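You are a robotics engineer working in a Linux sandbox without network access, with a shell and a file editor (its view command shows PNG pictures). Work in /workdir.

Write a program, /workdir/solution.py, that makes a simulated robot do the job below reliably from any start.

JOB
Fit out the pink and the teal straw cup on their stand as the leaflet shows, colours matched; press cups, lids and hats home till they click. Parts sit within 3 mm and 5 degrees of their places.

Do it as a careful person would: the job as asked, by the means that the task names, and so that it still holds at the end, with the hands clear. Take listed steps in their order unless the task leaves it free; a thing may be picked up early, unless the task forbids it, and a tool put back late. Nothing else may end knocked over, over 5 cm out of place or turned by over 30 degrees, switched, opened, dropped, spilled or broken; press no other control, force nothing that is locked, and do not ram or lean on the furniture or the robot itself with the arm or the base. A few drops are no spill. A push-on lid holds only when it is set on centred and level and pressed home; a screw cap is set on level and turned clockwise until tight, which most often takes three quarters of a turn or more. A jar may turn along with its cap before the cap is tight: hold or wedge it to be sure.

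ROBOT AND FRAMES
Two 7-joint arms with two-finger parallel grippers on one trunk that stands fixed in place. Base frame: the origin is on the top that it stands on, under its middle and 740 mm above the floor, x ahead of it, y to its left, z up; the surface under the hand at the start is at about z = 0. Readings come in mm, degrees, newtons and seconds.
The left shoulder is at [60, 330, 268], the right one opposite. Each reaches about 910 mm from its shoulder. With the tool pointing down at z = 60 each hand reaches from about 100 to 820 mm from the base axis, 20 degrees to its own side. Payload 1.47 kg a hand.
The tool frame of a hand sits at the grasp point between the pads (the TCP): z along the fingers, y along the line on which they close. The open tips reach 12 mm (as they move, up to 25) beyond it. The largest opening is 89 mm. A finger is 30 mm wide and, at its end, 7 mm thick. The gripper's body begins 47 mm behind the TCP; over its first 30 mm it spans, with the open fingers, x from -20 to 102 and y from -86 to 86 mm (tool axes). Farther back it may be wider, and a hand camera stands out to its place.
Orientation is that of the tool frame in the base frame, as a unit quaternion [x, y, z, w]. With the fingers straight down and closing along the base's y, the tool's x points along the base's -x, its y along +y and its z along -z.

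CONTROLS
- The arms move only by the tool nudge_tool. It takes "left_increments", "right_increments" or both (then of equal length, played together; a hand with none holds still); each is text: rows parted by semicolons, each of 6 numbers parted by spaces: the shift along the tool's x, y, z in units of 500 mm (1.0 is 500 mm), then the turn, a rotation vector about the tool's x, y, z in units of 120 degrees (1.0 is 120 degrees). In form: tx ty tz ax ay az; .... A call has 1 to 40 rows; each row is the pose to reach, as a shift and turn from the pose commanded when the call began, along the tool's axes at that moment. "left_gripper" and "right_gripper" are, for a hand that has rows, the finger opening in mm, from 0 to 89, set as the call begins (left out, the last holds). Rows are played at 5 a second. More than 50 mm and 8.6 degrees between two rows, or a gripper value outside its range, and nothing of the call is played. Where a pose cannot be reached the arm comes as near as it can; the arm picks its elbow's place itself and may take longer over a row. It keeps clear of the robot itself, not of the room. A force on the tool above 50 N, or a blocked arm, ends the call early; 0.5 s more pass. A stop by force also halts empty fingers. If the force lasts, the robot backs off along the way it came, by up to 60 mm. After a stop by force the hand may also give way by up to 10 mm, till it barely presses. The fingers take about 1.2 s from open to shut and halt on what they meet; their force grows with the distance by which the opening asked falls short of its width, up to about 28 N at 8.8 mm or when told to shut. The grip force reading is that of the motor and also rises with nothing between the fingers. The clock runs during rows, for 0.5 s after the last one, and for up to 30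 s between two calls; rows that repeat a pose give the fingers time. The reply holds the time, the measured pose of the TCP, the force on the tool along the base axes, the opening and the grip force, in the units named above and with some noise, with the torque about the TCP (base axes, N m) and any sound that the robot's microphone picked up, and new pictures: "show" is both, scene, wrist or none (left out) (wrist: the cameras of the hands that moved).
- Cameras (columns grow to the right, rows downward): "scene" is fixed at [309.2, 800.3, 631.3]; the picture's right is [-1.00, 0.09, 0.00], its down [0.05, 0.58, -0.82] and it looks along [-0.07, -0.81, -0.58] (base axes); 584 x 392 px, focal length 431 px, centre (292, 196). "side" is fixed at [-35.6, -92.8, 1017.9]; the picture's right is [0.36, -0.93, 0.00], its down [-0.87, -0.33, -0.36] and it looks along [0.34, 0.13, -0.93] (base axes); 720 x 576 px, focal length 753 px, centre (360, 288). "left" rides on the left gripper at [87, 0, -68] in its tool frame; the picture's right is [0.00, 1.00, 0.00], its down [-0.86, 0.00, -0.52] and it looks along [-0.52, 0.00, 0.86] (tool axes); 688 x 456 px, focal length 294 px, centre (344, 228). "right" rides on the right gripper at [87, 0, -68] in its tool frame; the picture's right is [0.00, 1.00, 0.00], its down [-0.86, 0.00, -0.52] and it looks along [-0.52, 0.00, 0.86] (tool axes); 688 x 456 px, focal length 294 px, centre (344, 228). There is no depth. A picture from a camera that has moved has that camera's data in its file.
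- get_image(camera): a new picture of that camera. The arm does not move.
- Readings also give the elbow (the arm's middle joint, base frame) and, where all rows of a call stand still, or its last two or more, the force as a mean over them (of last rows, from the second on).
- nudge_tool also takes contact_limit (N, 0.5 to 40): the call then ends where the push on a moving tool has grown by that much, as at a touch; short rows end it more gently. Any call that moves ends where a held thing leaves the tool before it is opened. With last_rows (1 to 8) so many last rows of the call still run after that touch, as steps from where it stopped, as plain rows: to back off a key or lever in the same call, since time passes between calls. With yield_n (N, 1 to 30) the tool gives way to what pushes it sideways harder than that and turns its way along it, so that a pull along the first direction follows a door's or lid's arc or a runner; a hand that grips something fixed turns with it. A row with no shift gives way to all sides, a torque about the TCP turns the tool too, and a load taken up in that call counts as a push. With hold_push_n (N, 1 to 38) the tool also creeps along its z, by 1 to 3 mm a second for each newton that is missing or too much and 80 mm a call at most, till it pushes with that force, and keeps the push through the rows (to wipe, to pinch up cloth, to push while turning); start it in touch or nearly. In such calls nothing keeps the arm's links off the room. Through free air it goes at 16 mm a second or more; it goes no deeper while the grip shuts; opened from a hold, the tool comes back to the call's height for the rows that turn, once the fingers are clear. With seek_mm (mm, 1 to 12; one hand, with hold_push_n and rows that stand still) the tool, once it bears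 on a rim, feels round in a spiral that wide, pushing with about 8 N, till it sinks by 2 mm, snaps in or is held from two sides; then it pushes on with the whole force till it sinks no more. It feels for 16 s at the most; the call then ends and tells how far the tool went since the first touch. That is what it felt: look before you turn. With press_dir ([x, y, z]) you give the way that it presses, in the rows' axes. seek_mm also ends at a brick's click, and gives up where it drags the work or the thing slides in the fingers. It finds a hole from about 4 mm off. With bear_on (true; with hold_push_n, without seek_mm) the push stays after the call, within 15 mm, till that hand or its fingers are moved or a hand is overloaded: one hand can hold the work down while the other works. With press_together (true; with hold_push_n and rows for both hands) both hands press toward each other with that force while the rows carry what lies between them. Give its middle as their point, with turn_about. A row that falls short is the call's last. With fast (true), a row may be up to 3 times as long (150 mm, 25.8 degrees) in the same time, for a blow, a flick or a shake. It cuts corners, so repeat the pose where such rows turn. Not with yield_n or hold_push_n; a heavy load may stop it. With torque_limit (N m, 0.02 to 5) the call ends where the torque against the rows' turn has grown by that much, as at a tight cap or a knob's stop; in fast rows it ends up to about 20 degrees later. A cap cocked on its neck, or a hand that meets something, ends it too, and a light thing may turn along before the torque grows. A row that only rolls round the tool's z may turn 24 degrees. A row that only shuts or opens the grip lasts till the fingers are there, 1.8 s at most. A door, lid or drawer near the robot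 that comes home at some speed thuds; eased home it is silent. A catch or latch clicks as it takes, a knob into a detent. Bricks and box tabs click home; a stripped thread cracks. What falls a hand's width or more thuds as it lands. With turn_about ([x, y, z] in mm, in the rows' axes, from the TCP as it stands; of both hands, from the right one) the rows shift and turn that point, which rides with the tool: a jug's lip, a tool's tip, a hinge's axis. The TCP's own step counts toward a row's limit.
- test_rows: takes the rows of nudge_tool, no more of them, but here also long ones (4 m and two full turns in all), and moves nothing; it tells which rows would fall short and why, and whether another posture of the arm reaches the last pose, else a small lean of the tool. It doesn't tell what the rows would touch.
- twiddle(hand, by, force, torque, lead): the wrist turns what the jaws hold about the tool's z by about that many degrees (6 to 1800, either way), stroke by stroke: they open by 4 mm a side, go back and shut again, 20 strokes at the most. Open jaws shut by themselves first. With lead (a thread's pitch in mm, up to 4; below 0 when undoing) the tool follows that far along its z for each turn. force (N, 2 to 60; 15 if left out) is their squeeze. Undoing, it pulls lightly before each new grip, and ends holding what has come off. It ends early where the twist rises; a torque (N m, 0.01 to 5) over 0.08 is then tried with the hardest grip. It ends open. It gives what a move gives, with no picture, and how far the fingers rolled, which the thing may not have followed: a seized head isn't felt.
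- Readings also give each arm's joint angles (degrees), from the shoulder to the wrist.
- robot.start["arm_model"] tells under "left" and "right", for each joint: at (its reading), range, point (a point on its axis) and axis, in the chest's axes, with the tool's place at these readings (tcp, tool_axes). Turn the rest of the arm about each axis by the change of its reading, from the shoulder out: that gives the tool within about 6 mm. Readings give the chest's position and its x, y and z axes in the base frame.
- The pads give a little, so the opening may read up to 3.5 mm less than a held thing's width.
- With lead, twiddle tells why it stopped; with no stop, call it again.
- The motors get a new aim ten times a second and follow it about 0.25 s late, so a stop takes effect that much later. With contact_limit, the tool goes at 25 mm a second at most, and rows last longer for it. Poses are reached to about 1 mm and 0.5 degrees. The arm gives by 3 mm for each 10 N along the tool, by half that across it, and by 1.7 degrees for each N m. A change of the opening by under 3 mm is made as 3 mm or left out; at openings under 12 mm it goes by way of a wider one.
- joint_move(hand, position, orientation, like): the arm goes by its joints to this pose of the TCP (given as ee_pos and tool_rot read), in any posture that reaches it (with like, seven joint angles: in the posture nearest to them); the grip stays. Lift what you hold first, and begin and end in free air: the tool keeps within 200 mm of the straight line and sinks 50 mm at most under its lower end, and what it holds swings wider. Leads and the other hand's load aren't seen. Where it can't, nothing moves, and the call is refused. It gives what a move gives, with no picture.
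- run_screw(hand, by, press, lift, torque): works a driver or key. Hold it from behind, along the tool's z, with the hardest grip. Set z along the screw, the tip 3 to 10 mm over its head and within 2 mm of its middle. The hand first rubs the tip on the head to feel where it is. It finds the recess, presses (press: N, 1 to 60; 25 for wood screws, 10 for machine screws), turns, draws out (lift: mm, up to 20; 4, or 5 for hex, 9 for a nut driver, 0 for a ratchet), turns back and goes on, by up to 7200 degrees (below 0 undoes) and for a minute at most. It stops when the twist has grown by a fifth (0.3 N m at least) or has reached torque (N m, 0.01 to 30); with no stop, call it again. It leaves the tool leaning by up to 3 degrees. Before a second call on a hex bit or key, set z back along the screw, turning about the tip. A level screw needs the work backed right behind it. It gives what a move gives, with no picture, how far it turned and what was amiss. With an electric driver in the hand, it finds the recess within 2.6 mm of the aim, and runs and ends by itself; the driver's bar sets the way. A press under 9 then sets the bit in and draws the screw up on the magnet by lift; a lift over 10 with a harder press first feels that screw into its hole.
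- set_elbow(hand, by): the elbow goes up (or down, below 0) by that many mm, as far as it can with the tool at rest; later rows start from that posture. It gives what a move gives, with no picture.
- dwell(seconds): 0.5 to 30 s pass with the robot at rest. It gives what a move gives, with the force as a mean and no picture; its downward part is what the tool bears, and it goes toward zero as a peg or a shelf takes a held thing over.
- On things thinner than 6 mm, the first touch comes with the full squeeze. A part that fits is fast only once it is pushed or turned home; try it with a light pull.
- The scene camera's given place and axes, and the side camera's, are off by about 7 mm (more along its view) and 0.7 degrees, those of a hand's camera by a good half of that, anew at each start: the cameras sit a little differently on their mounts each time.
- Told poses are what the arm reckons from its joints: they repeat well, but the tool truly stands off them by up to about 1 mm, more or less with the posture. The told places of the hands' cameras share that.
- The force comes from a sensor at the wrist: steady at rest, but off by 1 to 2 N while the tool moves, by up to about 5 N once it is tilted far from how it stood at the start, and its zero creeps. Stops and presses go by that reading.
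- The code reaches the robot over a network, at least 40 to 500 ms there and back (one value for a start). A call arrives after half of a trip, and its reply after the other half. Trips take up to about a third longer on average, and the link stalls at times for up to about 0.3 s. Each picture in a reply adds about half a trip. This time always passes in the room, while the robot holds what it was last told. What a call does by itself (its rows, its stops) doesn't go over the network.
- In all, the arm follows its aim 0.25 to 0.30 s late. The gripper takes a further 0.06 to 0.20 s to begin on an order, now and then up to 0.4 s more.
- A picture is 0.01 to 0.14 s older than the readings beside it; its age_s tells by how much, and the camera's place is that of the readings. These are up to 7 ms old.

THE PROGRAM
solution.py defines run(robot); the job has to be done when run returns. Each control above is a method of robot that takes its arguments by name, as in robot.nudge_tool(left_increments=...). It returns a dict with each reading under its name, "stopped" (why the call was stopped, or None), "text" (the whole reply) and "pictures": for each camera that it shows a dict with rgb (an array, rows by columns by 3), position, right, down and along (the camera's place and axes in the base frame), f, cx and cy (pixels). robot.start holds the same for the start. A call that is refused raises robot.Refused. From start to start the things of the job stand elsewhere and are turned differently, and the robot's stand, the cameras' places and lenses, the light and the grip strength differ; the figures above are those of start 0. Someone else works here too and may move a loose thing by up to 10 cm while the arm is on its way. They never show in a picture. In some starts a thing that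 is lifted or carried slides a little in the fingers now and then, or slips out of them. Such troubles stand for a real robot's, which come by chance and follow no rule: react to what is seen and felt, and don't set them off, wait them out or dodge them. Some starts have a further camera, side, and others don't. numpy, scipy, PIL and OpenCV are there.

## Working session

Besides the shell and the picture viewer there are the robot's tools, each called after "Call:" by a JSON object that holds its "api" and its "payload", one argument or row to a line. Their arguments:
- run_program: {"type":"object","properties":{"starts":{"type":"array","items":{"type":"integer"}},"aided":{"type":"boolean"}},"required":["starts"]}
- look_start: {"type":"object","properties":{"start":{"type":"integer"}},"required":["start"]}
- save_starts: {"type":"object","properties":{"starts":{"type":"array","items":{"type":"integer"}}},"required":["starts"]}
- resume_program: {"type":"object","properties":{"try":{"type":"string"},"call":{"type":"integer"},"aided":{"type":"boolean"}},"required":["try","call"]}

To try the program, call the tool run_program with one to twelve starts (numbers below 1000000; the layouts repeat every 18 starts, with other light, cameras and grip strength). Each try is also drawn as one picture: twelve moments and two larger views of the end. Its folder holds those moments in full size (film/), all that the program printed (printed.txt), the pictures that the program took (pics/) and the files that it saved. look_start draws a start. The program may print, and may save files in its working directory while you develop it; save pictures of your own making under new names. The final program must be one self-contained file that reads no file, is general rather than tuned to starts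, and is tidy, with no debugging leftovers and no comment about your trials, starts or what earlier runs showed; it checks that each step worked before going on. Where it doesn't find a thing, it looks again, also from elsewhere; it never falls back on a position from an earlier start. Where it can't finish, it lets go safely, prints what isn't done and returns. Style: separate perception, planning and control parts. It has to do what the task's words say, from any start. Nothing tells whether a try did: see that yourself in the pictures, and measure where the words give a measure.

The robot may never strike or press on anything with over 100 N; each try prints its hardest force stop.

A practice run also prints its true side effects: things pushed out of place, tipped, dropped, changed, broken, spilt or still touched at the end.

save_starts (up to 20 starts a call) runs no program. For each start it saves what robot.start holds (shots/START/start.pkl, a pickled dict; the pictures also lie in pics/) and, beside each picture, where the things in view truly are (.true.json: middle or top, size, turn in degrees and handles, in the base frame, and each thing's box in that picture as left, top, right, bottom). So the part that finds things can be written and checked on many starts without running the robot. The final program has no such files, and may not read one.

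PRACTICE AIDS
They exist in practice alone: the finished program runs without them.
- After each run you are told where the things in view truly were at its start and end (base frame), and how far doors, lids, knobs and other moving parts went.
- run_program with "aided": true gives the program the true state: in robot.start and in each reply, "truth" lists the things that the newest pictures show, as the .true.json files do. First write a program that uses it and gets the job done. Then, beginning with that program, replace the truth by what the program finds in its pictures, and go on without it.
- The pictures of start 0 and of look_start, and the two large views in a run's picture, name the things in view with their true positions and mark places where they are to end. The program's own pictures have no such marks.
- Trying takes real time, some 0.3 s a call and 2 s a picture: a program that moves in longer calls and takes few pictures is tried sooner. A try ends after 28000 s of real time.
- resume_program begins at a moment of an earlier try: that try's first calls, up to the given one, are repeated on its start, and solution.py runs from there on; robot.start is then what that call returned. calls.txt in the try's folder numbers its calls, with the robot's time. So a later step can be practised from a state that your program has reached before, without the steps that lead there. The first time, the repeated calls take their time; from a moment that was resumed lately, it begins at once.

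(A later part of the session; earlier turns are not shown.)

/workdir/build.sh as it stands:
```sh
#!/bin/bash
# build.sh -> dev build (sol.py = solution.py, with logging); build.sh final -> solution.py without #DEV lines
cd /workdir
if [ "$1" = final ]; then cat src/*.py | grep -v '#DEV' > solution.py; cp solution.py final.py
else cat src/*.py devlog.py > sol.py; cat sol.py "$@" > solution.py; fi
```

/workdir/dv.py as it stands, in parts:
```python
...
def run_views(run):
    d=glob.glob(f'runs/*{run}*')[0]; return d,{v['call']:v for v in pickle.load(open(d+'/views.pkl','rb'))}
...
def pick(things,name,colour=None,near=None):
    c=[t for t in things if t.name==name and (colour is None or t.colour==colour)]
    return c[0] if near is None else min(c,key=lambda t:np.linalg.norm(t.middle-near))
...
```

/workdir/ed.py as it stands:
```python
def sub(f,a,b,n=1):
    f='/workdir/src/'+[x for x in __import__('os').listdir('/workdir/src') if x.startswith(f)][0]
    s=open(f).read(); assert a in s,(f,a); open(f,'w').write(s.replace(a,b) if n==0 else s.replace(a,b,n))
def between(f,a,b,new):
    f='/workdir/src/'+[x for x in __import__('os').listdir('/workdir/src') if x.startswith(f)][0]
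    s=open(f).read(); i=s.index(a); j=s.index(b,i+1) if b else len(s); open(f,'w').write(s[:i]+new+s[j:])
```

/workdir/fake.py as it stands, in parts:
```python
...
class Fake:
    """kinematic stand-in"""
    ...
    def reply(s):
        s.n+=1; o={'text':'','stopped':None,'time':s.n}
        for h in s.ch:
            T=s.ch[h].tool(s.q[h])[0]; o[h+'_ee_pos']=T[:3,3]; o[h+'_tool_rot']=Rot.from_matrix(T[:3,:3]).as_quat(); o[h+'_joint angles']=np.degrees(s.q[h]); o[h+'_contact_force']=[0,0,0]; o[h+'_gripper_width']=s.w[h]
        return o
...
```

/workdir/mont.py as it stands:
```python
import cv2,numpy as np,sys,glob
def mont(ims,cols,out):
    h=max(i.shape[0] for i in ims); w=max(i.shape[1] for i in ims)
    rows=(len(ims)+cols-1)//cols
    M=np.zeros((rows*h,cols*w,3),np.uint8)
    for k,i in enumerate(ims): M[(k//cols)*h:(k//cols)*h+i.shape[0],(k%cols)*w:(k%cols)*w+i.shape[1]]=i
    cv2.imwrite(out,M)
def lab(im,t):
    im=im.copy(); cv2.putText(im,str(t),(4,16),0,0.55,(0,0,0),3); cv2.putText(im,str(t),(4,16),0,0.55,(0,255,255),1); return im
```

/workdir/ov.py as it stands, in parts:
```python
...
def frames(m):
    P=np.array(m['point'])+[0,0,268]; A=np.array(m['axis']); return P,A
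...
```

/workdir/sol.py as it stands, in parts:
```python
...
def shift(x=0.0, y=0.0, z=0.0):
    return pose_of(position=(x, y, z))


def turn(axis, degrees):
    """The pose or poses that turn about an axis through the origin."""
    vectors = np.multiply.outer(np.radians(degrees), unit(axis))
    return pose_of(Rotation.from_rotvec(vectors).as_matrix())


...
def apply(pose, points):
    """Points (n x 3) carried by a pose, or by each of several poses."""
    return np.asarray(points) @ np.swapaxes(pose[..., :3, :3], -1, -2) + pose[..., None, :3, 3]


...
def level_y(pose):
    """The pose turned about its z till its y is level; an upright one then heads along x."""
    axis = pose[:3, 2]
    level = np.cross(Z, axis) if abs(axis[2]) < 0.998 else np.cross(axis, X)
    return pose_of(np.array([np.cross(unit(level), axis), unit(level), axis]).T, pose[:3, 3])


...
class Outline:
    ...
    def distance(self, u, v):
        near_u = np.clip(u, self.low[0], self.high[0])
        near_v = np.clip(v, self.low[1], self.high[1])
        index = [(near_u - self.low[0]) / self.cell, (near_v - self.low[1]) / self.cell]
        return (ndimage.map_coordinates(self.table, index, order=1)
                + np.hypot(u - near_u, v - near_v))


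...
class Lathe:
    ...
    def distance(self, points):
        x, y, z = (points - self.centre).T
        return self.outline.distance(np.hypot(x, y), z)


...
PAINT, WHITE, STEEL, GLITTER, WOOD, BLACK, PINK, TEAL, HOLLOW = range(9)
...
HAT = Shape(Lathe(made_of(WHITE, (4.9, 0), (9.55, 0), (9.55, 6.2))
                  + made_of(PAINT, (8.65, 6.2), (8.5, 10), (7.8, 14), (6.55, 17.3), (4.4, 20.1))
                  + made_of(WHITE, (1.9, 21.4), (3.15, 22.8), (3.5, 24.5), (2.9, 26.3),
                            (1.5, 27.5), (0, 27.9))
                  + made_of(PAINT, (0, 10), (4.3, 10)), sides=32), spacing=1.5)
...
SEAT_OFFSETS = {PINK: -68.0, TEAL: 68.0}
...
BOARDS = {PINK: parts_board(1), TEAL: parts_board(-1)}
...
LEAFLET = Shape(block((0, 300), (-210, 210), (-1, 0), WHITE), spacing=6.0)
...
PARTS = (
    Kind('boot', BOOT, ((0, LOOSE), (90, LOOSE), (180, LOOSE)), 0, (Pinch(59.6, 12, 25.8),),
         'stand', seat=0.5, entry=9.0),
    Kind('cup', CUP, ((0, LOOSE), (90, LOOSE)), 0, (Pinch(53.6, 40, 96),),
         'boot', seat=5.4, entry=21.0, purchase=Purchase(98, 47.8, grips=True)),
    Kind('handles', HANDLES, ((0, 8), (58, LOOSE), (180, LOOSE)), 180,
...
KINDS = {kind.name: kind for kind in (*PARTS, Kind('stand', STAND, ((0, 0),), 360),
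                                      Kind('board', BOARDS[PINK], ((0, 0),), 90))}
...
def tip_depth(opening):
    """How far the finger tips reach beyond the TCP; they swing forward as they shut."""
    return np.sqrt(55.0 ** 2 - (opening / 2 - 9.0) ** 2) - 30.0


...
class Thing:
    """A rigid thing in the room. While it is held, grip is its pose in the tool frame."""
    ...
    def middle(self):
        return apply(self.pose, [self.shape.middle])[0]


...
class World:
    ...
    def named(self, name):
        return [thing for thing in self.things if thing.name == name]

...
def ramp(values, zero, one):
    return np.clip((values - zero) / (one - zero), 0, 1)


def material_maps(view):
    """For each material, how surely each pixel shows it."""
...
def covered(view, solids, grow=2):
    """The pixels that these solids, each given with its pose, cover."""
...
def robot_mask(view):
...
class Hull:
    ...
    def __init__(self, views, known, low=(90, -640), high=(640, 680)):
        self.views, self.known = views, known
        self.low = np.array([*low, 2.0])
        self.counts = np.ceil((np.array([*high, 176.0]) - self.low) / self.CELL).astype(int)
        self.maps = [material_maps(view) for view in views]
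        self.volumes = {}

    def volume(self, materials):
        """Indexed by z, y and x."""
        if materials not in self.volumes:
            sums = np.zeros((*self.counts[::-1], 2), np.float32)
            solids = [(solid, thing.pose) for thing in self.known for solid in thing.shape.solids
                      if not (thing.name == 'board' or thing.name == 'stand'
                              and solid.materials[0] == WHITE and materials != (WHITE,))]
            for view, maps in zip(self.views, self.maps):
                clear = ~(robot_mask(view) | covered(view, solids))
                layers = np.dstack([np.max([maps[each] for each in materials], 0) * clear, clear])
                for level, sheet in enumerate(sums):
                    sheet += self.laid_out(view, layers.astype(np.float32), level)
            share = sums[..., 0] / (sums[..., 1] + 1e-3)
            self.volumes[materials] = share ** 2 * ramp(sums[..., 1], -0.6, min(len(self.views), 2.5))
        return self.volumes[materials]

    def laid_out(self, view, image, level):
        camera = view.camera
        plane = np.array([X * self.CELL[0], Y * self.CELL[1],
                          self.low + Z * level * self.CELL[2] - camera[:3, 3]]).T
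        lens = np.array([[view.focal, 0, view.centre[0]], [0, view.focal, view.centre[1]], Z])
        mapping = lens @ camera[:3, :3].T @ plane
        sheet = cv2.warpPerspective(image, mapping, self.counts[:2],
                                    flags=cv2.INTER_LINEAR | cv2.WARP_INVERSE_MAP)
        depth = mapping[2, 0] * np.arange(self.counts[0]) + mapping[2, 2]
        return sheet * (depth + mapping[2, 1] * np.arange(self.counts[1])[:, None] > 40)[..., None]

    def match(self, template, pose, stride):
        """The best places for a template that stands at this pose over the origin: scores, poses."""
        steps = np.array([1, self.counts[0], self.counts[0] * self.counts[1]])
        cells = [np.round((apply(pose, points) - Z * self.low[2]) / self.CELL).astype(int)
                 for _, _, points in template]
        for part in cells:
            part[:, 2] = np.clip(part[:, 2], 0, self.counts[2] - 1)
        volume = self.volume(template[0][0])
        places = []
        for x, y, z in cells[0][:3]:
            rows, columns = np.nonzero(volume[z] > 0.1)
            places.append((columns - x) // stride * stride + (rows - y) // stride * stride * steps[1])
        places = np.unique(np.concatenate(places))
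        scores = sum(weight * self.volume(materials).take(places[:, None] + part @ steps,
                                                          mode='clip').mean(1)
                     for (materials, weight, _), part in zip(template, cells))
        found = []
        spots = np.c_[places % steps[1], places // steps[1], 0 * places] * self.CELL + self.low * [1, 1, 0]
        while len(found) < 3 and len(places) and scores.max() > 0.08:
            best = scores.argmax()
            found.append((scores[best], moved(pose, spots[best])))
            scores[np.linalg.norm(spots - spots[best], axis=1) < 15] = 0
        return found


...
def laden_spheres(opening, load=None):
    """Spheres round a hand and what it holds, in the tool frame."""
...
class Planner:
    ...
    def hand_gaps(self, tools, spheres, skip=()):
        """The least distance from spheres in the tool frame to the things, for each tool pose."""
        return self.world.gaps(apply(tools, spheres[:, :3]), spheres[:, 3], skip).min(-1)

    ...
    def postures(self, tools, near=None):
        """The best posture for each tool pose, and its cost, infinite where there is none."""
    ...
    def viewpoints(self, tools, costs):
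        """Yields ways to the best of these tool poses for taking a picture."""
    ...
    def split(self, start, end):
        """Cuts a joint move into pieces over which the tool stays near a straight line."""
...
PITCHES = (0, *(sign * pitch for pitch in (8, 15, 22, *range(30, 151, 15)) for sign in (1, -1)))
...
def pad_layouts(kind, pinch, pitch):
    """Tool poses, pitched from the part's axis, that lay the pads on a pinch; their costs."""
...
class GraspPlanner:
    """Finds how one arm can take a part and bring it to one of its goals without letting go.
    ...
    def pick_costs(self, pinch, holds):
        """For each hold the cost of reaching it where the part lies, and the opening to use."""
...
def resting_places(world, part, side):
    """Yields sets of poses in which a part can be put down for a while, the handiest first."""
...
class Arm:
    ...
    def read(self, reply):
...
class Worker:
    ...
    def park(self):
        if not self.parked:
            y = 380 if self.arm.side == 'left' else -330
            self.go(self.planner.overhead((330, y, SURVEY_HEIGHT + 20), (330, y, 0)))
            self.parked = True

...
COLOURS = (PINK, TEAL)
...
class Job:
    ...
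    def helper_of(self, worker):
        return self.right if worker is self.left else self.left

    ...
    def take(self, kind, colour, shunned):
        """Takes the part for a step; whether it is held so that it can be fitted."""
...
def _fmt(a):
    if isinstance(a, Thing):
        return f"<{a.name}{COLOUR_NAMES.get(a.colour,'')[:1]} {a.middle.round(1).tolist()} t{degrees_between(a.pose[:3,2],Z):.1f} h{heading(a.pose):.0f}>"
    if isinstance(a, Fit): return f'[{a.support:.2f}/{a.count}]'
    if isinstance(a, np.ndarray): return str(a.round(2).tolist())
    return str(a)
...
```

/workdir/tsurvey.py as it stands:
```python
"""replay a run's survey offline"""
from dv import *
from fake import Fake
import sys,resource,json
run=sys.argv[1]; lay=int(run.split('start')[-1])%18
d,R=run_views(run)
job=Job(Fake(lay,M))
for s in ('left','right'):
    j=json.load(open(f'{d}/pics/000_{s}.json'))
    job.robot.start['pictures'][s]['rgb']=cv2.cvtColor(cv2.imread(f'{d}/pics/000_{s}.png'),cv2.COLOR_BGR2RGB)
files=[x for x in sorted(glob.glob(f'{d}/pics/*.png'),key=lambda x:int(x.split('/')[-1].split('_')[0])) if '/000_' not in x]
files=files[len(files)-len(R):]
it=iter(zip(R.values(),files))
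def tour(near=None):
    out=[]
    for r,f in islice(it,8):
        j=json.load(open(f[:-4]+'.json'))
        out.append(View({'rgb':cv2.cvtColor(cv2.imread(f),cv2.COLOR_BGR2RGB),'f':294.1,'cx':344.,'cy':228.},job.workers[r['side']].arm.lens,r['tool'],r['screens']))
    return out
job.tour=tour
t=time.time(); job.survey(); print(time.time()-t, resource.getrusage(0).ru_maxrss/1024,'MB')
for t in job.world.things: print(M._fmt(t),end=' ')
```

```bash
cd /workdir; d=runs/018_start131; sed -n '140,156p' $d/replies.txt | cut -c1-230; cat > rp.py <<'EOF'
"""job state from a run's view record"""
from dv import *
from fake import Fake
import re
def job_at(run,call):
    d,R=run_views(run); lay=int(d.split('start')[-1])%18
    job=Job(Fake(lay,M)); c=max(k for k in R if k<=call); r=R[c]
    W=job.world; W.things=[Thing(n,BOARDS[c] if n=='board' else LEAFLET if n=='leaflet' else KINDS[n].shape,p,c,g) for n,c,p,g in r['things']]
    W.safe_height=125; job.stand=W.named('stand')[0]
    W.right_wall=min(-485,min(t.pose[1,3] for t in W.things if t.name=='board')-300)
    job.stacks={}
    for col in COLOURS:
        seat=apply(job.stand.pose,[[SEAT_OFFSETS[col],0,0]])[0]; job.stacks[col]={'stand':job.stand}
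        for k in PARTS:
            for t in W.named(k.name):
                if np.linalg.norm((t.pose[:3,3]-seat)[:2])<8 and t.grip is None: job.stacks[col][k.name]=t
    for line in open(d+'/replies.txt'):
        m=re.match(r"#(\d+) joint_move \{'hand': '(\w+)'.*\[([-\d., ]+)\]  \[",line)
        if m and int(m[1])<=call:
            job.robot.q[m[2]]=np.radians(np.array(m[3].split(','),float))
    for w in job.workers.values(): w.arm.read(job.robot.reply()); w.arm.aim=w.arm.pose
    return job
EOF
cat > t.py <<'EOF'
from rp import *
job=job_at('018_start131',150)
for t in job.world.things: print(M._fmt(t),end=' ')
part=job.stacks[PINK]['cup']; pu=KINDS['cup'].purchase
seat = part.pose @ shift(z=pu.height + tip_depth(pu.opening))
back = part.shape.high[2] - pu.height + 27
tools = seat @ turn(Z, np.arange(0, 360, 15)) @ turn(Y, 180) @ shift(z=-back)
for w in job.workers.values():
    job.helper_of(w).park()
    w.arm.opening=62
    print(w.arm.side, w.arm.pose[:3,3], w.planner.hand_gaps(tools,laden_spheres(62)).round(), w.planner.postures(tools)[1].round(1), len(list(w.planner.viewpoints(tools,np.zeros(len(tools))))))
EOF
python t.py
```

```text
#140 dwell {'seconds': 0.5} 366.9 [370.8, 161.7, 81.4] [0.9, -0.1, 0.6] [0.12, -0.06, 0.07] 53.5 25.3  []
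#141 nudge_tool {'right_increments': '1 rows to [-0.1, -0.0, 0.0, 0.0, 0.0, 0.0]'} 368.0 [370.8, 161.7, 81.4] [0.8, -0.1, 0.7] [0.11, -0.05, 0.07] 53.5 24.9  []
#142 nudge_tool {'right_increments': '2 rows to [0.0, 0.0, 0.0, 0.0, 0.0, 0.0]', 'right_gripper': 62.6} 369.8 [370.8, 161.3, 80.8] [1.1, -0.3, -0.4] [0.06, -0.02, 0.1] 62.8 0.1  []
#143 nudge_tool {'right_increments': '5 rows to [48.3, 0.0, -12.9, 0.0, 0.0, 0.0]'} 371.8 [369.9, 160.6, 130.6] [0.6, -0.5, -0.4] [0.06, -0.03, 0.07] 62.8 0.1  []
#144 dwell {'seconds': 0.5} 373.2 [369.9, 160.8, 130.6] [0.7, -0.6, -0.4] [0.07, -0.03, 0.09] 62.8 0.0  []
#145 get_image {'camera': 'right'}  
#146 dwell {'seconds': 0.5} 375.1 [369.9, 160.8, 130.6] [0.7, -0.6, -0.4] [0.06, -0.02, 0.09] 62.8 0.1  []
#147 get_image {'camera': 'left'}  
#148 nudge_tool {'left_increments': '1 rows to [-6.7, 0.0, -8.9, 0.0, -0.0, -0.0]'} 378.4 [336.1, 332.2, 167.4] [0.0, 0.4, -0.2] [-0.03, -0.01, 0.02] 88.8 0.0  []
#149 joint_move {'hand': 'left'} 381.3 [358.3, 352.4, 297.2] [-0.1, 0.0, -0.3] [-0.04, 0.0, -0.03] 88.8 0.0 [-24.2, -17.8, 30.3, 122.1, -11.6, 97.0, 138.8]  []
#150 nudge_tool {'right_increments': '3 rows to [63.6, 0.0, -17.0, 0.0, 0.0, 0.0]'} 382.8 [370.0, 160.9, 196.8] [1.1, -0.6, -0.1] [0.06, 0.0, 0.12] 62.8 0.0  []
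#151 nudge_tool {'right_increments': '2 rows to [0.0, 0.0, 0.0, 0.0, 0.0, 0.0]', 'right_gripper': 61.8} 384.1 [370.3, 161.0, 196.8] [0.9, -0.4, -0.3] [0.05, -0.01, 0.09] 62.8 0.1  []
#152 nudge_tool {'right_increments': '2 rows to [0.0, 0.0, 0.0, 0.0, 0.0, 0.0]', 'right_gripper': 61.8} 385.5 [370.2, 161.0, 196.8] [0.9, -0.6, -0.4] [0.07, -0.03, 0.12] 62.8 0.1  []
#153 nudge_tool {'right_increments': '2 rows to [0.0, 0.0, 0.0, 0.0, 0.0, 0.0]', 'right_gripper': 61.8} 386.9 [370.2, 161.0, 196.8] [0.9, -0.6, -0.4] [0.07, -0.03, 0.11] 62.8 0.1  []
#154 joint_move {'hand': 'right'} 388.7 [450.6, 161.0, 257.6] [0.8, -0.5, -0.1] [0.03, 0.01, 0.1] 62.8 0.0 [91.0, 26.0, -37.8, 133.5, 11.4, -47.5, 10.6]  []
#155 joint_move {'hand': 'right'} 390.6 [495.0, 110.4, 211.5] [0.5, 0.0, -0.4] [0.01, 0.02, 0.02] 62.8 0.0 [70.0, 12.9, -22.5, 127.7, 14.5, -4.2, 41.2]  []
#156 joint_move {'hand': 'right'} 392.6 [468.2, 18.3, 247.3] [0.1, 0.0, -0.4] [0.0, 0.01, -0.01] 62.8 0.1 [52.7, -1.1, -13.0, 121.8, 4.3, 39.4, 82.7]  []
<leaflet [577.9, 50.0, 132.2] t62.0 h0> <stand [378.4, 101.6, 12.0] t0.1 h-92> <boardt [329.6, 381.2, 31.3] t0.0 h1> <bootp [379.8, 169.9, 29.1] t0.1 h-91> <handlesp [409.3, -161.9, 41.1] t0.1 h85> <handlest [415.4, 332.2, 40.2] t0.0 h91> <lidp [335.8, -161.9, 17.8] t0.1 h-11> <boott [375.3, 34.1, 28.9] t0.0 h-47> <cupp [379.8, 169.9, 78.5] t0.1 h28> <lidt [243.4, 267.6, 17.0] t0.0 h-21> <cupt [305.1, 397.7, 35.4] t88.9 h-2> <charm [229.9, -193.9, 21.0] t0.0 h34> <charm [239.3, 380.0, 21.2] t0.0 h31> <strawt [418.6, 472.8, 92.1] t0.1 h-8> <strawp [407.1, -303.6, 90.2] t0.0 h-5> <hatp [205.2, -237.1, 16.0] t111.2 h76> <boardp [320.7, -203.8, 31.0] t0.0 h-6> <hatt [413.1, 430.6, 11.6] t109.3 h147> left [357.77622739 351.92086527 296.73836812] [35. 35. 35. 35. 35. 35. 35. 35. 35.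 35. 35. 35. 35. 35. 35. 35. 35. 35. 35. 35. 35. 35. 35. 35.] [1.2 1.1 1.1 1.1 1.1 1.  1.  1.  1.  0.9 0.9 0.9 0.9 0.9 0.8 0.8 0.8 0.8 0.7 0.9 1.2 1.9 1.8 1.4] 6
right [ 357.77397975 -302.22602025  296.80013519] [35. 35. 35. 35. 35. 35. 35. 35. 35. 35. 35. 35. 35. 35. 35. 35. 35. 35. 35. 35. 35. 35. 35. 35.] [inf inf inf inf inf inf inf inf inf inf inf inf inf inf inf inf inf inf inf inf inf inf inf inf] 0
```

```bash
cd /workdir; for s in 128 133 141; do d=runs/018_start$s; echo == $s; cat $d/printed.txt | cut -c1-150; grep -E 'hat' $d/dev.txt | grep -E 'search|GRASP|TROUBLE|still <hat' | cut -c1-150 | awk 'NR<4||NR%3==0' | head -14; done; sed -n 1,143p src/25_robot.py
```

```text
== 128
Stopped: no way to take the hat. Not done: pink hat, teal hat.
#29 still <hatp [174.7, -372.9, 6.5] t111.9 h149> <hatp [175.7, -374.0, 6.3] t112.5 h146> [0.85/71]
#65 still <hatt [256.9, 151.4, 15.1] t106.4 h-151> <hatt [256.6, 152.0, 15.0] t105.7 h-152> [0.84/73]
#163 still <hatt [256.6, 152.0, 15.0] t105.7 h-152> <hatt [256.6, 149.7, 14.7] t107.7 h-151> [0.70/59]
#337 still <hatt [255.8, 151.8, 14.6] t106.1 h-151> <hatt [255.9, 151.6, 14.5] t106.0 h-151> [0.65/85]
#548 TROUBLE NoWay('no way to take the hat')
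#548 TROUBLE NoWay('no way to take the hat')
#548 TROUBLE NoWay('no way to take the hat')
== 133
Stopped: no way to take the hat. Not done: teal hat.
#29 still <hatp [241.4, -275.4, 15.5] t112.7 h-175> <hatp [242.0, -274.6, 15.2] t112.2 h-176> [0.59/69]
#66 still <hatt [143.4, 407.4, 7.3] t106.1 h177> <hatt [142.3, 409.8, 7.4] t106.3 h175> [0.65/72]
#104 still <hatp [242.0, -274.6, 15.2] t112.2 h-176> <hatp [239.6, -274.7, 15.2] t107.2 h178> [0.64/88]
#178 still <hatp [239.6, -274.7, 15.2] t107.2 h178> <hatp [239.8, -274.6, 15.0] t107.0 h177> [0.64/121]
#298 still <hatp [239.0, -274.6, 15.2] t106.5 h177> <hatp [238.8, -274.5, 15.0] t107.5 h178> [0.74/67]
#391 still <hatp [239.2, -274.4, 14.9] t105.7 h177> <hatp [239.3, -274.2, 14.8] t105.5 h177> [0.69/86]
#576 still <hatt [142.7, 407.2, 7.7] t105.7 h177> <hatt [143.8, 406.9, 7.6] t106.0 h177> [0.67/192]
#619 still <hatp [238.3, -275.6, 14.7] t108.2 h-91> <hatp [240.3, -273.8, 14.7] t107.7 h-94> [0.58/73]
#664 TROUBLE NoWay('no way to take the hat')
#664 TROUBLE NoWay('no way to take the hat')
#664 TROUBLE NoWay('no way to take the hat')
== 141
Stopped: no way to take the hat. Not done: pink hat, teal hat.
#30 still <hatp [315.3, -33.6, 7.4] t107.0 h-82> <hatp [316.5, -32.2, 7.3] t107.6 h-87> [0.67/44]
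#66 still <hatt [218.3, 432.0, 15.3] t105.6 h-164> <hatt [218.7, 431.1, 15.1] t105.1 h-165> [0.60/83]
#119 still <hatp [316.5, -32.2, 7.3] t107.6 h-87> <hatp [315.4, -33.1, 7.2] t107.6 h-84> [0.64/169]
#305 still <hatp [314.7, -32.4, 7.1] t105.9 h-83> <hatp [315.0, -32.3, 6.9] t106.0 h-82> [0.72/79]
#342 still <hatp [315.5, -33.4, 6.9] t106.6 h-83> <hatp [315.6, -32.3, 6.9] t106.8 h-83> [0.61/53]
#583 TROUBLE NoWay('no way to take the hat')
#583 TROUBLE NoWay('no way to take the hat')
#583 TROUBLE NoWay('no way to take the hat')

# The robot. Its hand is described in the tool frame, as spheres (x, y, z, radius).

FULL_OPENING = 89.0
CAMERA_MOUNT = pose_of(np.array([Y, unit([-0.8558, 0, -0.5173]), unit([-0.5173, 0, 0.8558])]).T,
                       (87, 0, -68))
PALM_SPHERES = np.array([
    (4, -30, -70, 24), (4, 0, -70, 24), (4, 30, -70, 24), (0, -22, -105, 33), (0, 22, -105, 33),
    (0, -12, -140, 38), (0, 12, -140, 38), (0, 0, -175, 46), (-44, 0, -102, 27),
    (52, 0, -113, 10), (68, 0, -102, 10), (90, 0, -82, 23)])
COARSE_HAND = np.vstack([PALM_SPHERES, (0, -45, -20, 45), (0, 45, -20, 45)])
MAST_SPHERES = np.array([(55, 0, 70, 42), (0, 0, 45, 55), (-60, 0, 70, 45)]
                        + [(10 - 0.25 * z, 0, z, 28) for z in range(120, 700, 40)]
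                        + [(-100, 0, 780, 75)])

OPEN_FINGER_TIPS = Shape(*(block(x_range, sorted(side * np.array(y_range)), z_range, BLACK)
                           for side in (1, -1) for x_range, y_range, z_range in
                           [((-13.9, 15.5), (44.4, 46.5), (-22, 9.5)),
                            ((-14.2, 15.8), (46.5, 51.6), (-7, 8.9))]), spacing=1.0)


def tip_depth(opening):
    """How far the finger tips reach beyond the TCP; they swing forward as they shut."""
    return np.sqrt(55.0 ** 2 - (opening / 2 - 9.0) ** 2) - 30.0


def finger_spheres(opening):
    pad, tip = opening / 2, tip_depth(opening)
    plate = [(x, pad + 3.5, tip - back, 3.5)
             for x in (-12, -6, 0, 6, 12) for back in (3.5, 10, 17, 25, 34)]
    corners = [(x, pad + y, tip - 1, 1) for x in (-14, 14) for y in (1, 6)]
    links = [(0, pad + 8, tip - back, 7) for back in (17, 26, 35)]
    links += [(0, pad + 13, tip - 47, 14), (0, pad + 27, tip - 60, 13),
              (0, 43 + 0.39 * opening, -42 - 0.32 * opening, 13)]
    one = np.array(plate + corners + links)
    return np.vstack([one, one * [1, -1, 1, 1]])


def hand_spheres(opening):
    return np.vstack([finger_spheres(opening), PALM_SPHERES])


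def carried(pose, spheres):
    return np.c_[apply(pose, spheres[:, :3]), spheres[:, 3]]


class Chain:
    """The kinematics of one arm. Postures are arrays of seven joint angles."""

    def __init__(self, model, chest, side):
        self.side = side
        self.rest = np.radians(model['at'])
        self.low, self.high = np.radians(model['range']).T
        self.points = np.array(model['point']) + chest
        self.axes = unit(model['axis'])
        self.rest_tool = pose_of(Rotation.from_matrix(np.transpose(model['tool_axes'])).as_matrix(),
                                 np.add(model['tcp'], chest))
        self.cross = np.cross(np.eye(3), self.axes[:, None])
        self.owners, self.spheres = self.link_spheres()

    def link_spheres(self):
        """Spheres round the links at the rest posture, and the link that carries each."""
        _, shoulder, upper, elbow, wrist, _, flange = self.points
        outward = 1 if self.side == 'left' else -1
        across_shoulder, across_elbow, across_wrist = self.axes[1::2] * outward
        up, ahead = unit(upper - shoulder), -self.axes[4] * outward
        back = -self.rest_tool[:3, 2]
        spheres = [(0, shoulder - Z * drop, 52) for drop in (220, 160, 100, 50)]
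        spheres += [(1, shoulder - across_shoulder * off, 50) for off in (0, 70)]
        spheres += [(2, shoulder + up * 70 - across_shoulder * 60, 48),
                    (2, shoulder + up * 130, 58), (3, shoulder + up * 190, 52),
                    (3, (shoulder + up * 200 + elbow) / 2, 52)]
        spheres += [(4, elbow + across_elbow * off, 53) for off in (0, 40, 78)]
        spheres += [(4, (elbow + wrist - ahead * 270) / 2 + across_elbow * 70, 45),
                    (4, wrist - ahead * 270 + across_elbow * 40, 45),
                    (4, wrist - ahead * 240, 46), (5, wrist - ahead * 175, 46),
                    (5, wrist - ahead * 115 + across_wrist * 45, 38),
                    (5, wrist - ahead * 55 + across_wrist * 72, 38),
                    (5, wrist + across_wrist * 70, 42), (6, wrist - across_wrist * 15, 46)]
        spheres += [(6, flange + back * off, 44) for off in (55, 100, 125)]
        return (np.array([link for link, _, _ in spheres]),
                np.array([(*centre, radius) for _, centre, radius in spheres]))

    def links(self, postures):
        """How each link has moved from the rest posture: n x 8 poses."""
        change = (np.atleast_2d(postures) - self.rest)[..., None, None]
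        spin = (np.eye(3) + np.sin(change) * self.cross
                + (1 - np.cos(change)) * (self.cross @ self.cross))
        joints = pose_of(spin, self.points - (spin @ self.points[..., None])[..., 0])
        links = [np.broadcast_to(np.eye(4), joints[:, 0].shape)]
        for joint in range(7):
            links.append(links[-1] @ joints[:, joint])
        return np.stack(links, 1)

    def tool(self, postures):
        return self.links(postures)[:, 7] @ self.rest_tool

    def sphere_centres(self, links):
        carriers = links[:, self.owners]
        return (carriers[..., :3, :3] @ self.spheres[:, :3, None])[..., 0] + carriers[..., :3, 3]

    def solve(self, postures, targets, rounds, hold_swivel=False):
        """Damped least squares from the postures; also how far each misses its target."""
        postures = np.array(postures, float)
        lever = np.r_[np.ones(3), np.full(3, 250.0)]
        for step in range(rounds + 1):
            links = self.links(postures)
            tool = links[:, 7] @ self.rest_tool
            error = twist_between(tool, targets) * lever
            miss = np.linalg.norm(error, axis=1)
            if step == rounds or miss.max() < 0.02:
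                return postures, miss
            axes = (links[:, :7, :3, :3] @ self.axes[..., None])[..., 0]
            points = (links[:, :7, :3, :3] @ self.points[..., None])[..., 0] + links[:, :7, :3, 3]
            rates = np.concatenate([np.cross(axes, tool[:, None, :3, 3] - points), axes], -1) * lever
            if hold_swivel:
                rates[:, 2] = 0
            damping = (4 + 0.15 * miss[:, None, None] ** 2) * np.eye(6)
            push = np.linalg.solve(np.swapaxes(rates, 1, 2) @ rates + damping, error[..., None])
            postures += (rates @ push)[..., 0]

    def solutions(self, targets, swivels):
        """Postures for each target (targets x seeds x 7), and which of them are valid."""
        wrists = [(0, 75), (80, 60), (-80, 60), (150, 50), (0, -45)]
        seeds = np.radians([(0, -10, swivel, 120, roll, pitch, 0)
                            for swivel, (roll, pitch) in product(swivels, wrists)])
        postures = np.tile(seeds, (len(targets), 1))
        goals = np.repeat(targets, len(seeds), axis=0)
        offset = goals[:, :3, 3] - 250 * goals[:, :3, 2] - self.points[0]
        postures[:, 0] = (np.arctan2(offset[:, 1], offset[:, 0]) * self.axes[0, 2]
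                          - postures[:, 2])
        tool = self.tool(postures)
        roll = np.arctan2(np.sum(goals[:, :3, 0] * tool[:, :3, 1], 1),
                          np.sum(goals[:, :3, 0] * tool[:, :3, 0], 1))
        postures[:, 6] = roll * np.sign(self.axes[6] @ self.rest_tool[:3, 2])
        postures, miss = self.solve(postures, goals, 22, hold_swivel=True)
        postures = np.radians(wrapped(np.degrees(postures)))
        valid = (miss < 0.3) & (self.joint_room(postures) > np.radians(4))
        return postures.reshape(len(targets), -1, 7), valid.reshape(len(targets), -1)

    def joint_room(self, postures):
        return np.minimum(postures - self.low, self.high - postures).min(-1)
```

```bash
cd /workdir; cat > t.py <<'EOF'
from rp import *
import sys
for run,col,call in (('018_start128',PINK,548),('018_start133',TEAL,664),('018_start141',PINK,583)):
    job=job_at(run,call); W=job.world; hat=pick(W.things,'hat',col); hat.pose=level_y(hat.pose)
    print(run,M._fmt(hat),'axis',hat.pose[:3,2].round(2),[(t.name,round(float(t.distance(apply(hat.pose,HAT.edges.point)).min()),1)) for t in W.things if t is not hat and t.distance(hat.middle[None])[0]<60])
    for w in job.workers.values():
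        if abs(hat.middle[1])>260 and (hat.middle[1]>0)!=(w.arm.side=='left'): continue
        job.helper_of(w).park()
        gp=GraspPlanner(w.planner,hat,next(resting_places(W,hat,w.arm.side)),0); pinch=KINDS['hat'].pinches[0]
        for pitch in PITCHES:
            L,lc=pad_layouts(KINDS['hat'],pinch,pitch); frames=turn(Z,pinch.azimuths); n=0;ok=0;best=np.inf
            for frame in frames[(hat.pose@frames@L[0])[:,2,2]<0.1]:
                c,o=gp.pick_costs(pinch,frame@L)
                if np.isfinite(c).any():
                    n+=1; t=hat.pose@frame@L[c.argmin()]; e=w.planner.postures(t[None])[1][0]; ok+=np.isfinite(e); best=min(best,c.min()+e)
            if n: print(' ',w.arm.side,pitch,n,ok,round(best,1),end=';')
        print()
EOF
python t.py
```

```text
018_start128 <hatp [172.8, -372.0, 6.6] t107.2 h-118> axis [ 0.45  0.84 -0.3 ] [('board', 23.2)]
  right -60 3 0 inf;  right 75 3 0 inf;  right -75 3 0 inf;  right 90 3 0 inf;  right -90 3 0 inf;  right 105 3 0 inf;  right -105 3 0 inf;  right 120 3 0 inf;  right -120 3 0 inf;  right 135 3 0 inf;  right -135 3 0 inf;  right 150 3 0 inf;  right -150 3 0 inf;
018_start133 <hatt [143.8, 406.9, 7.6] t106.0 h-94> axis [ 0.07  0.96 -0.27] [('board', 0.6)]
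  left -45 1 0 inf;  left -60 1 0 inf;  left 75 1 0 inf;  left -75 1 0 inf;  left 90 2 0 inf;  left -90 2 0 inf;  left 105 2 0 inf;  left -105 2 0 inf;  left 120 2 0 inf;  left -120 2 0 inf;  left 135 1 0 inf;  left -135 1 0 inf;  left 150 1 0 inf;  left -150 1 0 inf;
018_start141 <hatp [315.6, -32.3, 6.9] t106.8 h6> axis [-0.95 -0.09 -0.29] [('stand', 25.8), ('board', 4.1)]
```

```bash
cd /workdir; for s in 134 139 143 137; do d=runs/018_start$s; echo == $s; awk '/GRASP <hat/{f=1} f' $d/dev.txt | grep -v -E 'still|held' | cut -c1-250; done
```

```text
== 134
#553 === GRASP <hatp [221.5, -380.6, 14.7] t105.3 h-45>  cost 12.3 w19 open37 lean 15/90 grip [-7.9, -0.0, 21.0] cpu 336
#572 REFUSED joint_move right [494.0, -233.0, 213.0] [34.0, -22.0, -24.0, 152.0, 118.0, 17.0, -34.0] from [29.2, -41.1, -16.7, 158.7, 150.8, -56.9, -103.7] it found no way there; nothing
#584 lineup <hatp [354.3, -22.4, 227.5] t1.8 h101> true [354.0, -22.0, 226.0] t1 y-100.0 [0.57/145] [0.60/375] [0.49/343] [0.66/62] <strawp [355.4, -19.7, 112.9] t0.3 h56> true [355.0, -20.0, 113.0] t0 y-32.0
#587 felt 2.3
#590 pushed 1.2 True
#598 result <hatp [354.8, -20.6, 200.2] t0.8 h102> true [355.0, -21.0, 199.0] t0 y-101.0 off [-0.15, -0.25, 1.12, -0.11, -0.21, 0.0] [0.64/201]
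#600 === GRASP <hatt [212.0, 311.3, 14.7] t111.8 h-172>  cost 6.9 w19 open37 lean 37/75 grip [8.0, -0.0, 20.3] cpu 349
#620 REFUSED joint_move right [218.0, -159.0, 241.0] [-4.0, -21.0, -30.0, 177.0, 59.0, 101.0, -157.0] from [18.1, -15.0, -31.6, 119.3, 9.4, 99.7, -146.4] it found no way there; nothing
#622 REFUSED joint_move right [218.0, -159.0, 241.0] [-4.0, -21.0, -30.0, 177.0, 59.0, 101.0, -157.0] from [7.0, -18.0, -31.1, 148.3, 34.2, 100.5, -151.4] it found no way there; nothing
#624 REFUSED joint_move right [218.0, -159.0, 241.0] [-4.0, -21.0, -30.0, 177.0, 59.0, 101.0, -157.0] from [1.7, -19.7, -31.2, 163.0, 46.6, 100.8, -153.8] it found no way there; nothing
#625 no way: the right arm cannot get there
#632 lineup <hatt [219.8, -10.7, 230.1] t1.0 h-154> true [220.0, -10.0, 229.0] t1 y4.0 [0.60/160] [0.65/301] [0.45/307] [0.48/63] <strawt [217.3, -12.0, 112.9] t0.8 h-64> true [218.0, -12.0, 113.0] t0 y-154.0
#635 felt 1.1
#638 pushed 0.7 True
#646 result <hatt [216.5, -13.1, 199.6] t1.5 h-154> true [216.0, -13.0, 199.0] t2 y4.0 off [-1.01, -0.78, 0.57, 0.63, -0.51, -0.0] [0.49/161]
#649 END cpu 358
== 139
#581 === GRASP <hatp [227.9, -326.5, 21.9] t0.1 h0>  cost 10.2 w19 open37 lean 8/8 grip [11.4, 0.0, 27.1] cpu 338
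#587 REFUSED joint_move right [228.0, -325.0, 176.0] [-49.0, -32.0, 24.0, 154.0, -156.0, -60.0, -116.0] from [-38.3, -23.7, 22.5, 138.5, -91.5, -5.5, -136.0] it found no way there; nothing
#589 REFUSED joint_move right [228.0, -325.0, 176.0] [-49.0, -32.0, 24.0, 154.0, -156.0, -60.0, -116.0] from [-42.4, -27.5, 22.6, 146.2, -124.5, -32.1, -125.2] it found no way there; nothing
#591 REFUSED joint_move right [228.0, -325.0, 176.0] [-49.0, -32.0, 24.0, 154.0, -156.0, -60.0, -116.0] from [-45.8, -30.1, 23.2, 150.4, -139.9, -45.9, -121.1] it found no way there; nothing
#607 REFUSED joint_move right [553.0, -140.0, 323.0] [-22.0, -20.0, 36.0, 137.0, -80.0, 3.0, -102.0] from [-31.1, -28.8, 14.4, 152.5, -162.5, -57.5, -103.3] it found no way there; nothing
#609 REFUSED joint_move right [553.0, -140.0, 323.0] [-22.0, -20.0, 36.0, 137.0, -80.0, 3.0, -102.0] from [-25.0, -24.1, 24.6, 144.2, -123.3, -26.8, -100.5] it found no way there; nothing
#621 lineup <hatp [369.4, -8.3, 225.5] t0.6 h-110> true [368.0, -7.0, 227.0] t1 y153.0 [0.40/108] [0.66/509] [0.50/438] [0.75/87] <strawp [368.1, -8.2, 112.7] t0.2 h41> true [368.0, -9.0, 113.0] t0 y-57.0
#624 felt -0.2
#627 pushed -1.4 True
#635 result <hatp [366.4, -6.3, 199.6] t1.9 h-110> true [366.0, -7.0, 199.0] t2 y154.0 off [-0.15, 0.38, 0.46, -0.49, -0.86, -0.0] [0.54/174]
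#636 === GRASP <hatt [204.6, 352.7, 13.8] t60.9 h-1>  cost 5.7 w19 open37 lean 39/22 grip [9.8, -0.0, 24.9] cpu 361
#662 lineup <hatt [233.6, 0.6, 227.2] t0.8 h25> true [233.0, 1.0, 226.0] t1 y93.0 [0.48/137] [0.64/690] [0.45/311] [0.65/39] <strawt [232.5, 0.7, 112.8] t0.2 h-64> true [232.0, 1.0, 113.0] t0 y-150.0
#665 felt 1.3
#668 pushed 0.4 True
#676 result <hatt [233.0, 1.2, 199.6] t0.9 h25> true [233.0, 1.0, 199.0] t0 y93.0 off [-0.38, 0.08, 0.47, -0.29, 1.01, -0.0] [0.43/167]
#679 END cpu 379
== 143
#506 === GRASP <hatp [286.9, -274.1, 15.8] t105.1 h-39>  cost 7.8 w19 open37 lean 60/45 grip [-8.8, -0.0, 21.7] cpu 277
#525 REFUSED joint_move right [483.0, -12.0, 215.0] [18.0, 0.0, 32.0, 136.0, 84.0, -11.0, 28.0] from [25.8, -1.1, 34.4, 151.7, 113.4, -69.4, -31.3] it found no way there; nothing
#528 REFUSED joint_move right [407.0, 105.0, 272.0] [12.0, 1.0, 29.0, 120.0, 55.0, 47.0, 86.0] from [21.4, 0.6, 29.3, 134.6, 87.9, -11.8, 23.7] it found no way there; nothing
#541 lineup <hatp [404.1, 126.1, 227.9] t2.1 h99> true [404.0, 126.0, 227.0] t1 y-101.0 [0.75/128] [0.62/304] [0.56/357] [0.80/82] <strawp [406.3, 125.7, 112.8] t0.2 h69> true [406.0, 126.0, 113.0] t0 y-21.0
#544 felt 1.7
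#547 pushed 0.3 True
#555 result <hatp [405.0, 123.1, 199.3] t1.0 h99> true [405.0, 123.0, 199.0] t3 y-103.0 off [-0.3, -1.09, 0.23, 0.21, 0.17, -0.0] [0.55/194]
#556 === GRASP <hatt [253.8, 354.8, 12.6] t106.4 h81>  cost 8.6 w19 open37 lean 61/45 grip [-8.8, -0.0, 24.2] cpu 290
#577 REFUSED joint_move left [507.0, 13.0, 291.0] [-4.0, -9.0, 36.0, 128.0, 41.0, 28.0, 75.0] from [6.4, -1.9, 36.1, 139.5, 88.5, -27.7, 30.1] it found no way there; nothing
#588 lineup <hatt [394.7, -7.6, 227.9] t2.3 h-141> true [395.0, -8.0, 227.0] t1 y59.0 [0.62/108] [0.61/313] [0.51/316] [0.65/76] <strawt [392.0, -10.0, 112.8] t0.5 h-66> true [391.0, -10.0, 113.0] t0 y-155.0
#593 lineup <hatt [391.6, -10.8, 227.1] t0.4 h-141> true [392.0, -11.0, 227.0] t3 y59.0 [0.61/113] [0.59/302] [0.51/312] [0.63/77] <strawt [391.8, -10.1, 112.8] t0.4 h-66> true [391.0, -10.0, 113.0] t0 y-155.0
#596 felt 1.4
#599 pushed 0.1 True
#607 result <hatt [392.0, -8.3, 199.2] t0.2 h-141> true [393.0, -8.0, 199.0] t2 y63.0 off [0.17, 0.45, 0.03, 0.41, 0.23, -0.0] [0.42/178]
#610 END cpu 302
== 137
#589 === GRASP <hatp [297.3, -135.1, 10.5] t80.1 h-116>  cost 8.5 w19 open37 lean 5/75 grip [-8.0, -0.0, 21.8] cpu 341
#617 lineup <hatp [212.3, 0.7, 229.4] t3.6 h168> true [212.0, 0.0, 228.0] t3 y12.0 [0.47/139] [0.71/229] [0.58/358] [0.73/67] <strawp [211.1, -1.1, 112.6] t1.1 h78> true [211.0, -1.0, 113.0] t1 y-15.0
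#620 felt 1.9
#623 pushed 0.8 True
#631 result <hatp [210.9, -1.2, 199.6] t0.5 h168> true [211.0, -1.0, 199.0] t0 y11.0 off [-0.23, 0.0, 0.43, -0.14, -0.4, -0.0] [0.63/173]
#635 === GRASP <hatt [441.7, 332.2, 13.1] t106.4 h-142>  cost 8.6 w19 open37 lean 1/105 grip [-5.0, -0.0, 20.2] cpu 360
#663 lineup <hatt [339.0, 41.4, 227.8] t1.4 h-86> true [340.0, 41.0, 227.0] t1 y113.0 [0.59/141] [0.51/411] [0.50/344] [0.31/50] <strawt [339.5, 40.9, 112.8] t0.2 h-57> true [340.0, 41.0, 113.0] t0 y-147.0
#666 felt 0.7
#669 pushed 0.3 True
#677 result <hatt [339.3, 40.1, 199.3] t1.7 h-86> true [340.0, 40.0, 199.0] t2 y114.0 off [-0.48, -0.05, 0.2, 1.71, -0.19, -0.0] [0.52/206]
#681 END cpu 370
```

```bash
cd /workdir; rm -rf src_v3; cp -r src src_v3; cat > e1.py <<'EOF'
from ed import *
between('45','    def volume(self, materials):','    def laid_out','''    def volume(self, materials):
        """The agreement from 0 to 255, indexed by z, y and x."""
        if materials not in self.volumes:
            images = [self.evidence(view, maps, materials)
                      for view, maps in zip(self.views, self.maps)]
            self.volumes[materials] = np.zeros(self.counts[::-1], np.uint8)
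            for level, sheet in enumerate(self.volumes[materials]):
                sums = sum(self.laid_out(*pair, level) for pair in zip(self.views, images))
                share, witnesses = sums[..., 0] / (sums[..., 1] + 1e-3), sums[..., 1]
                sheet[:] = 255 * share ** 2 * ramp(witnesses, -0.6, min(len(images), 2.5))
        return self.volumes[materials]

    def evidence(self, view, maps, materials):
        """Two layers: where a view shows one of the materials, and where it could show one."""
        solids = [(solid, thing.pose) for thing in self.known for solid in thing.shape.solids
                  if not (thing.name == 'board' or thing.name == 'stand'
                          and solid.materials[0] == WHITE and materials != (WHITE,))]
        clear = ~(robot_mask(view) | covered(view, solids))
        shown = np.max([maps[each] for each in materials], 0)
        return np.dstack([shown * clear, clear]).astype(np.float32)

''')
sub('45',"np.nonzero(volume[z] > 0.1)","np.nonzero(volume[z] > 25)")
sub('45',"""        scores = sum(weight * self.volume(materials).take(places[:, None] + part @ steps,
                                                          mode='clip').mean(1)
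""","""        scores = sum(weight / 255 * self.volume(materials).take(places[:, None] + part @ steps,
                                                                mode='clip').mean(1)
""")
sub('45',"self.maps = [material_maps(view) for view in views]","""self.maps = [{material: image.astype(np.float16)
                      for material, image in material_maps(view).items()} for view in views]""")
EOF
python e1.py; ./build.sh; cat > t.py <<'EOF'
import resource
import sol
print(resource.getrusage(0).ru_maxrss/1024)
EOF
python t.py; timeout 500 python tsurvey.py 018_start126
```

```text
104.4296875
32.86173725128174 330.59375 MB
<leaflet [502.9, 26.0, 132.2] t62.0 h0> <stand [230.6, 63.7, 12.4] t0.0 h9> <boardp [267.8, -221.2, 31.7] t0.0 h5> <boardt [278.4, 329.8, 31.5] t0.0 h-0> <bootp [150.7, -158.3, 21.2] t0.0 h1> <lidp [260.0, -191.9, 17.6] t0.0 h-2> <boott [277.2, 193.0, 18.5] t12.6 h-9> <handlesp [366.9, -218.7, 35.7] t0.0 h74> <lidt [273.3, 299.8, 17.6] t0.0 h-14> <handlest [363.5, 279.7, 40.6] t0.0 h90> <cupp [279.2, -295.8, 66.2] t0.0 h1> <cupt [284.0, 403.4, 64.9] t0.0 h5> <charm [177.9, -229.3, 21.3] t0.0 h35> <charm [188.1, 330.0, 21.2] t0.0 h30> <hatp [199.4, -284.8, 15.3] t112.1 h101> <hatt [225.3, 376.5, 15.2] t107.2 h-169> <strawp [365.3, -303.1, 90.1] t0.2 h4> <strawt [368.4, 420.1, 92.1] t0.1 h11> 
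```

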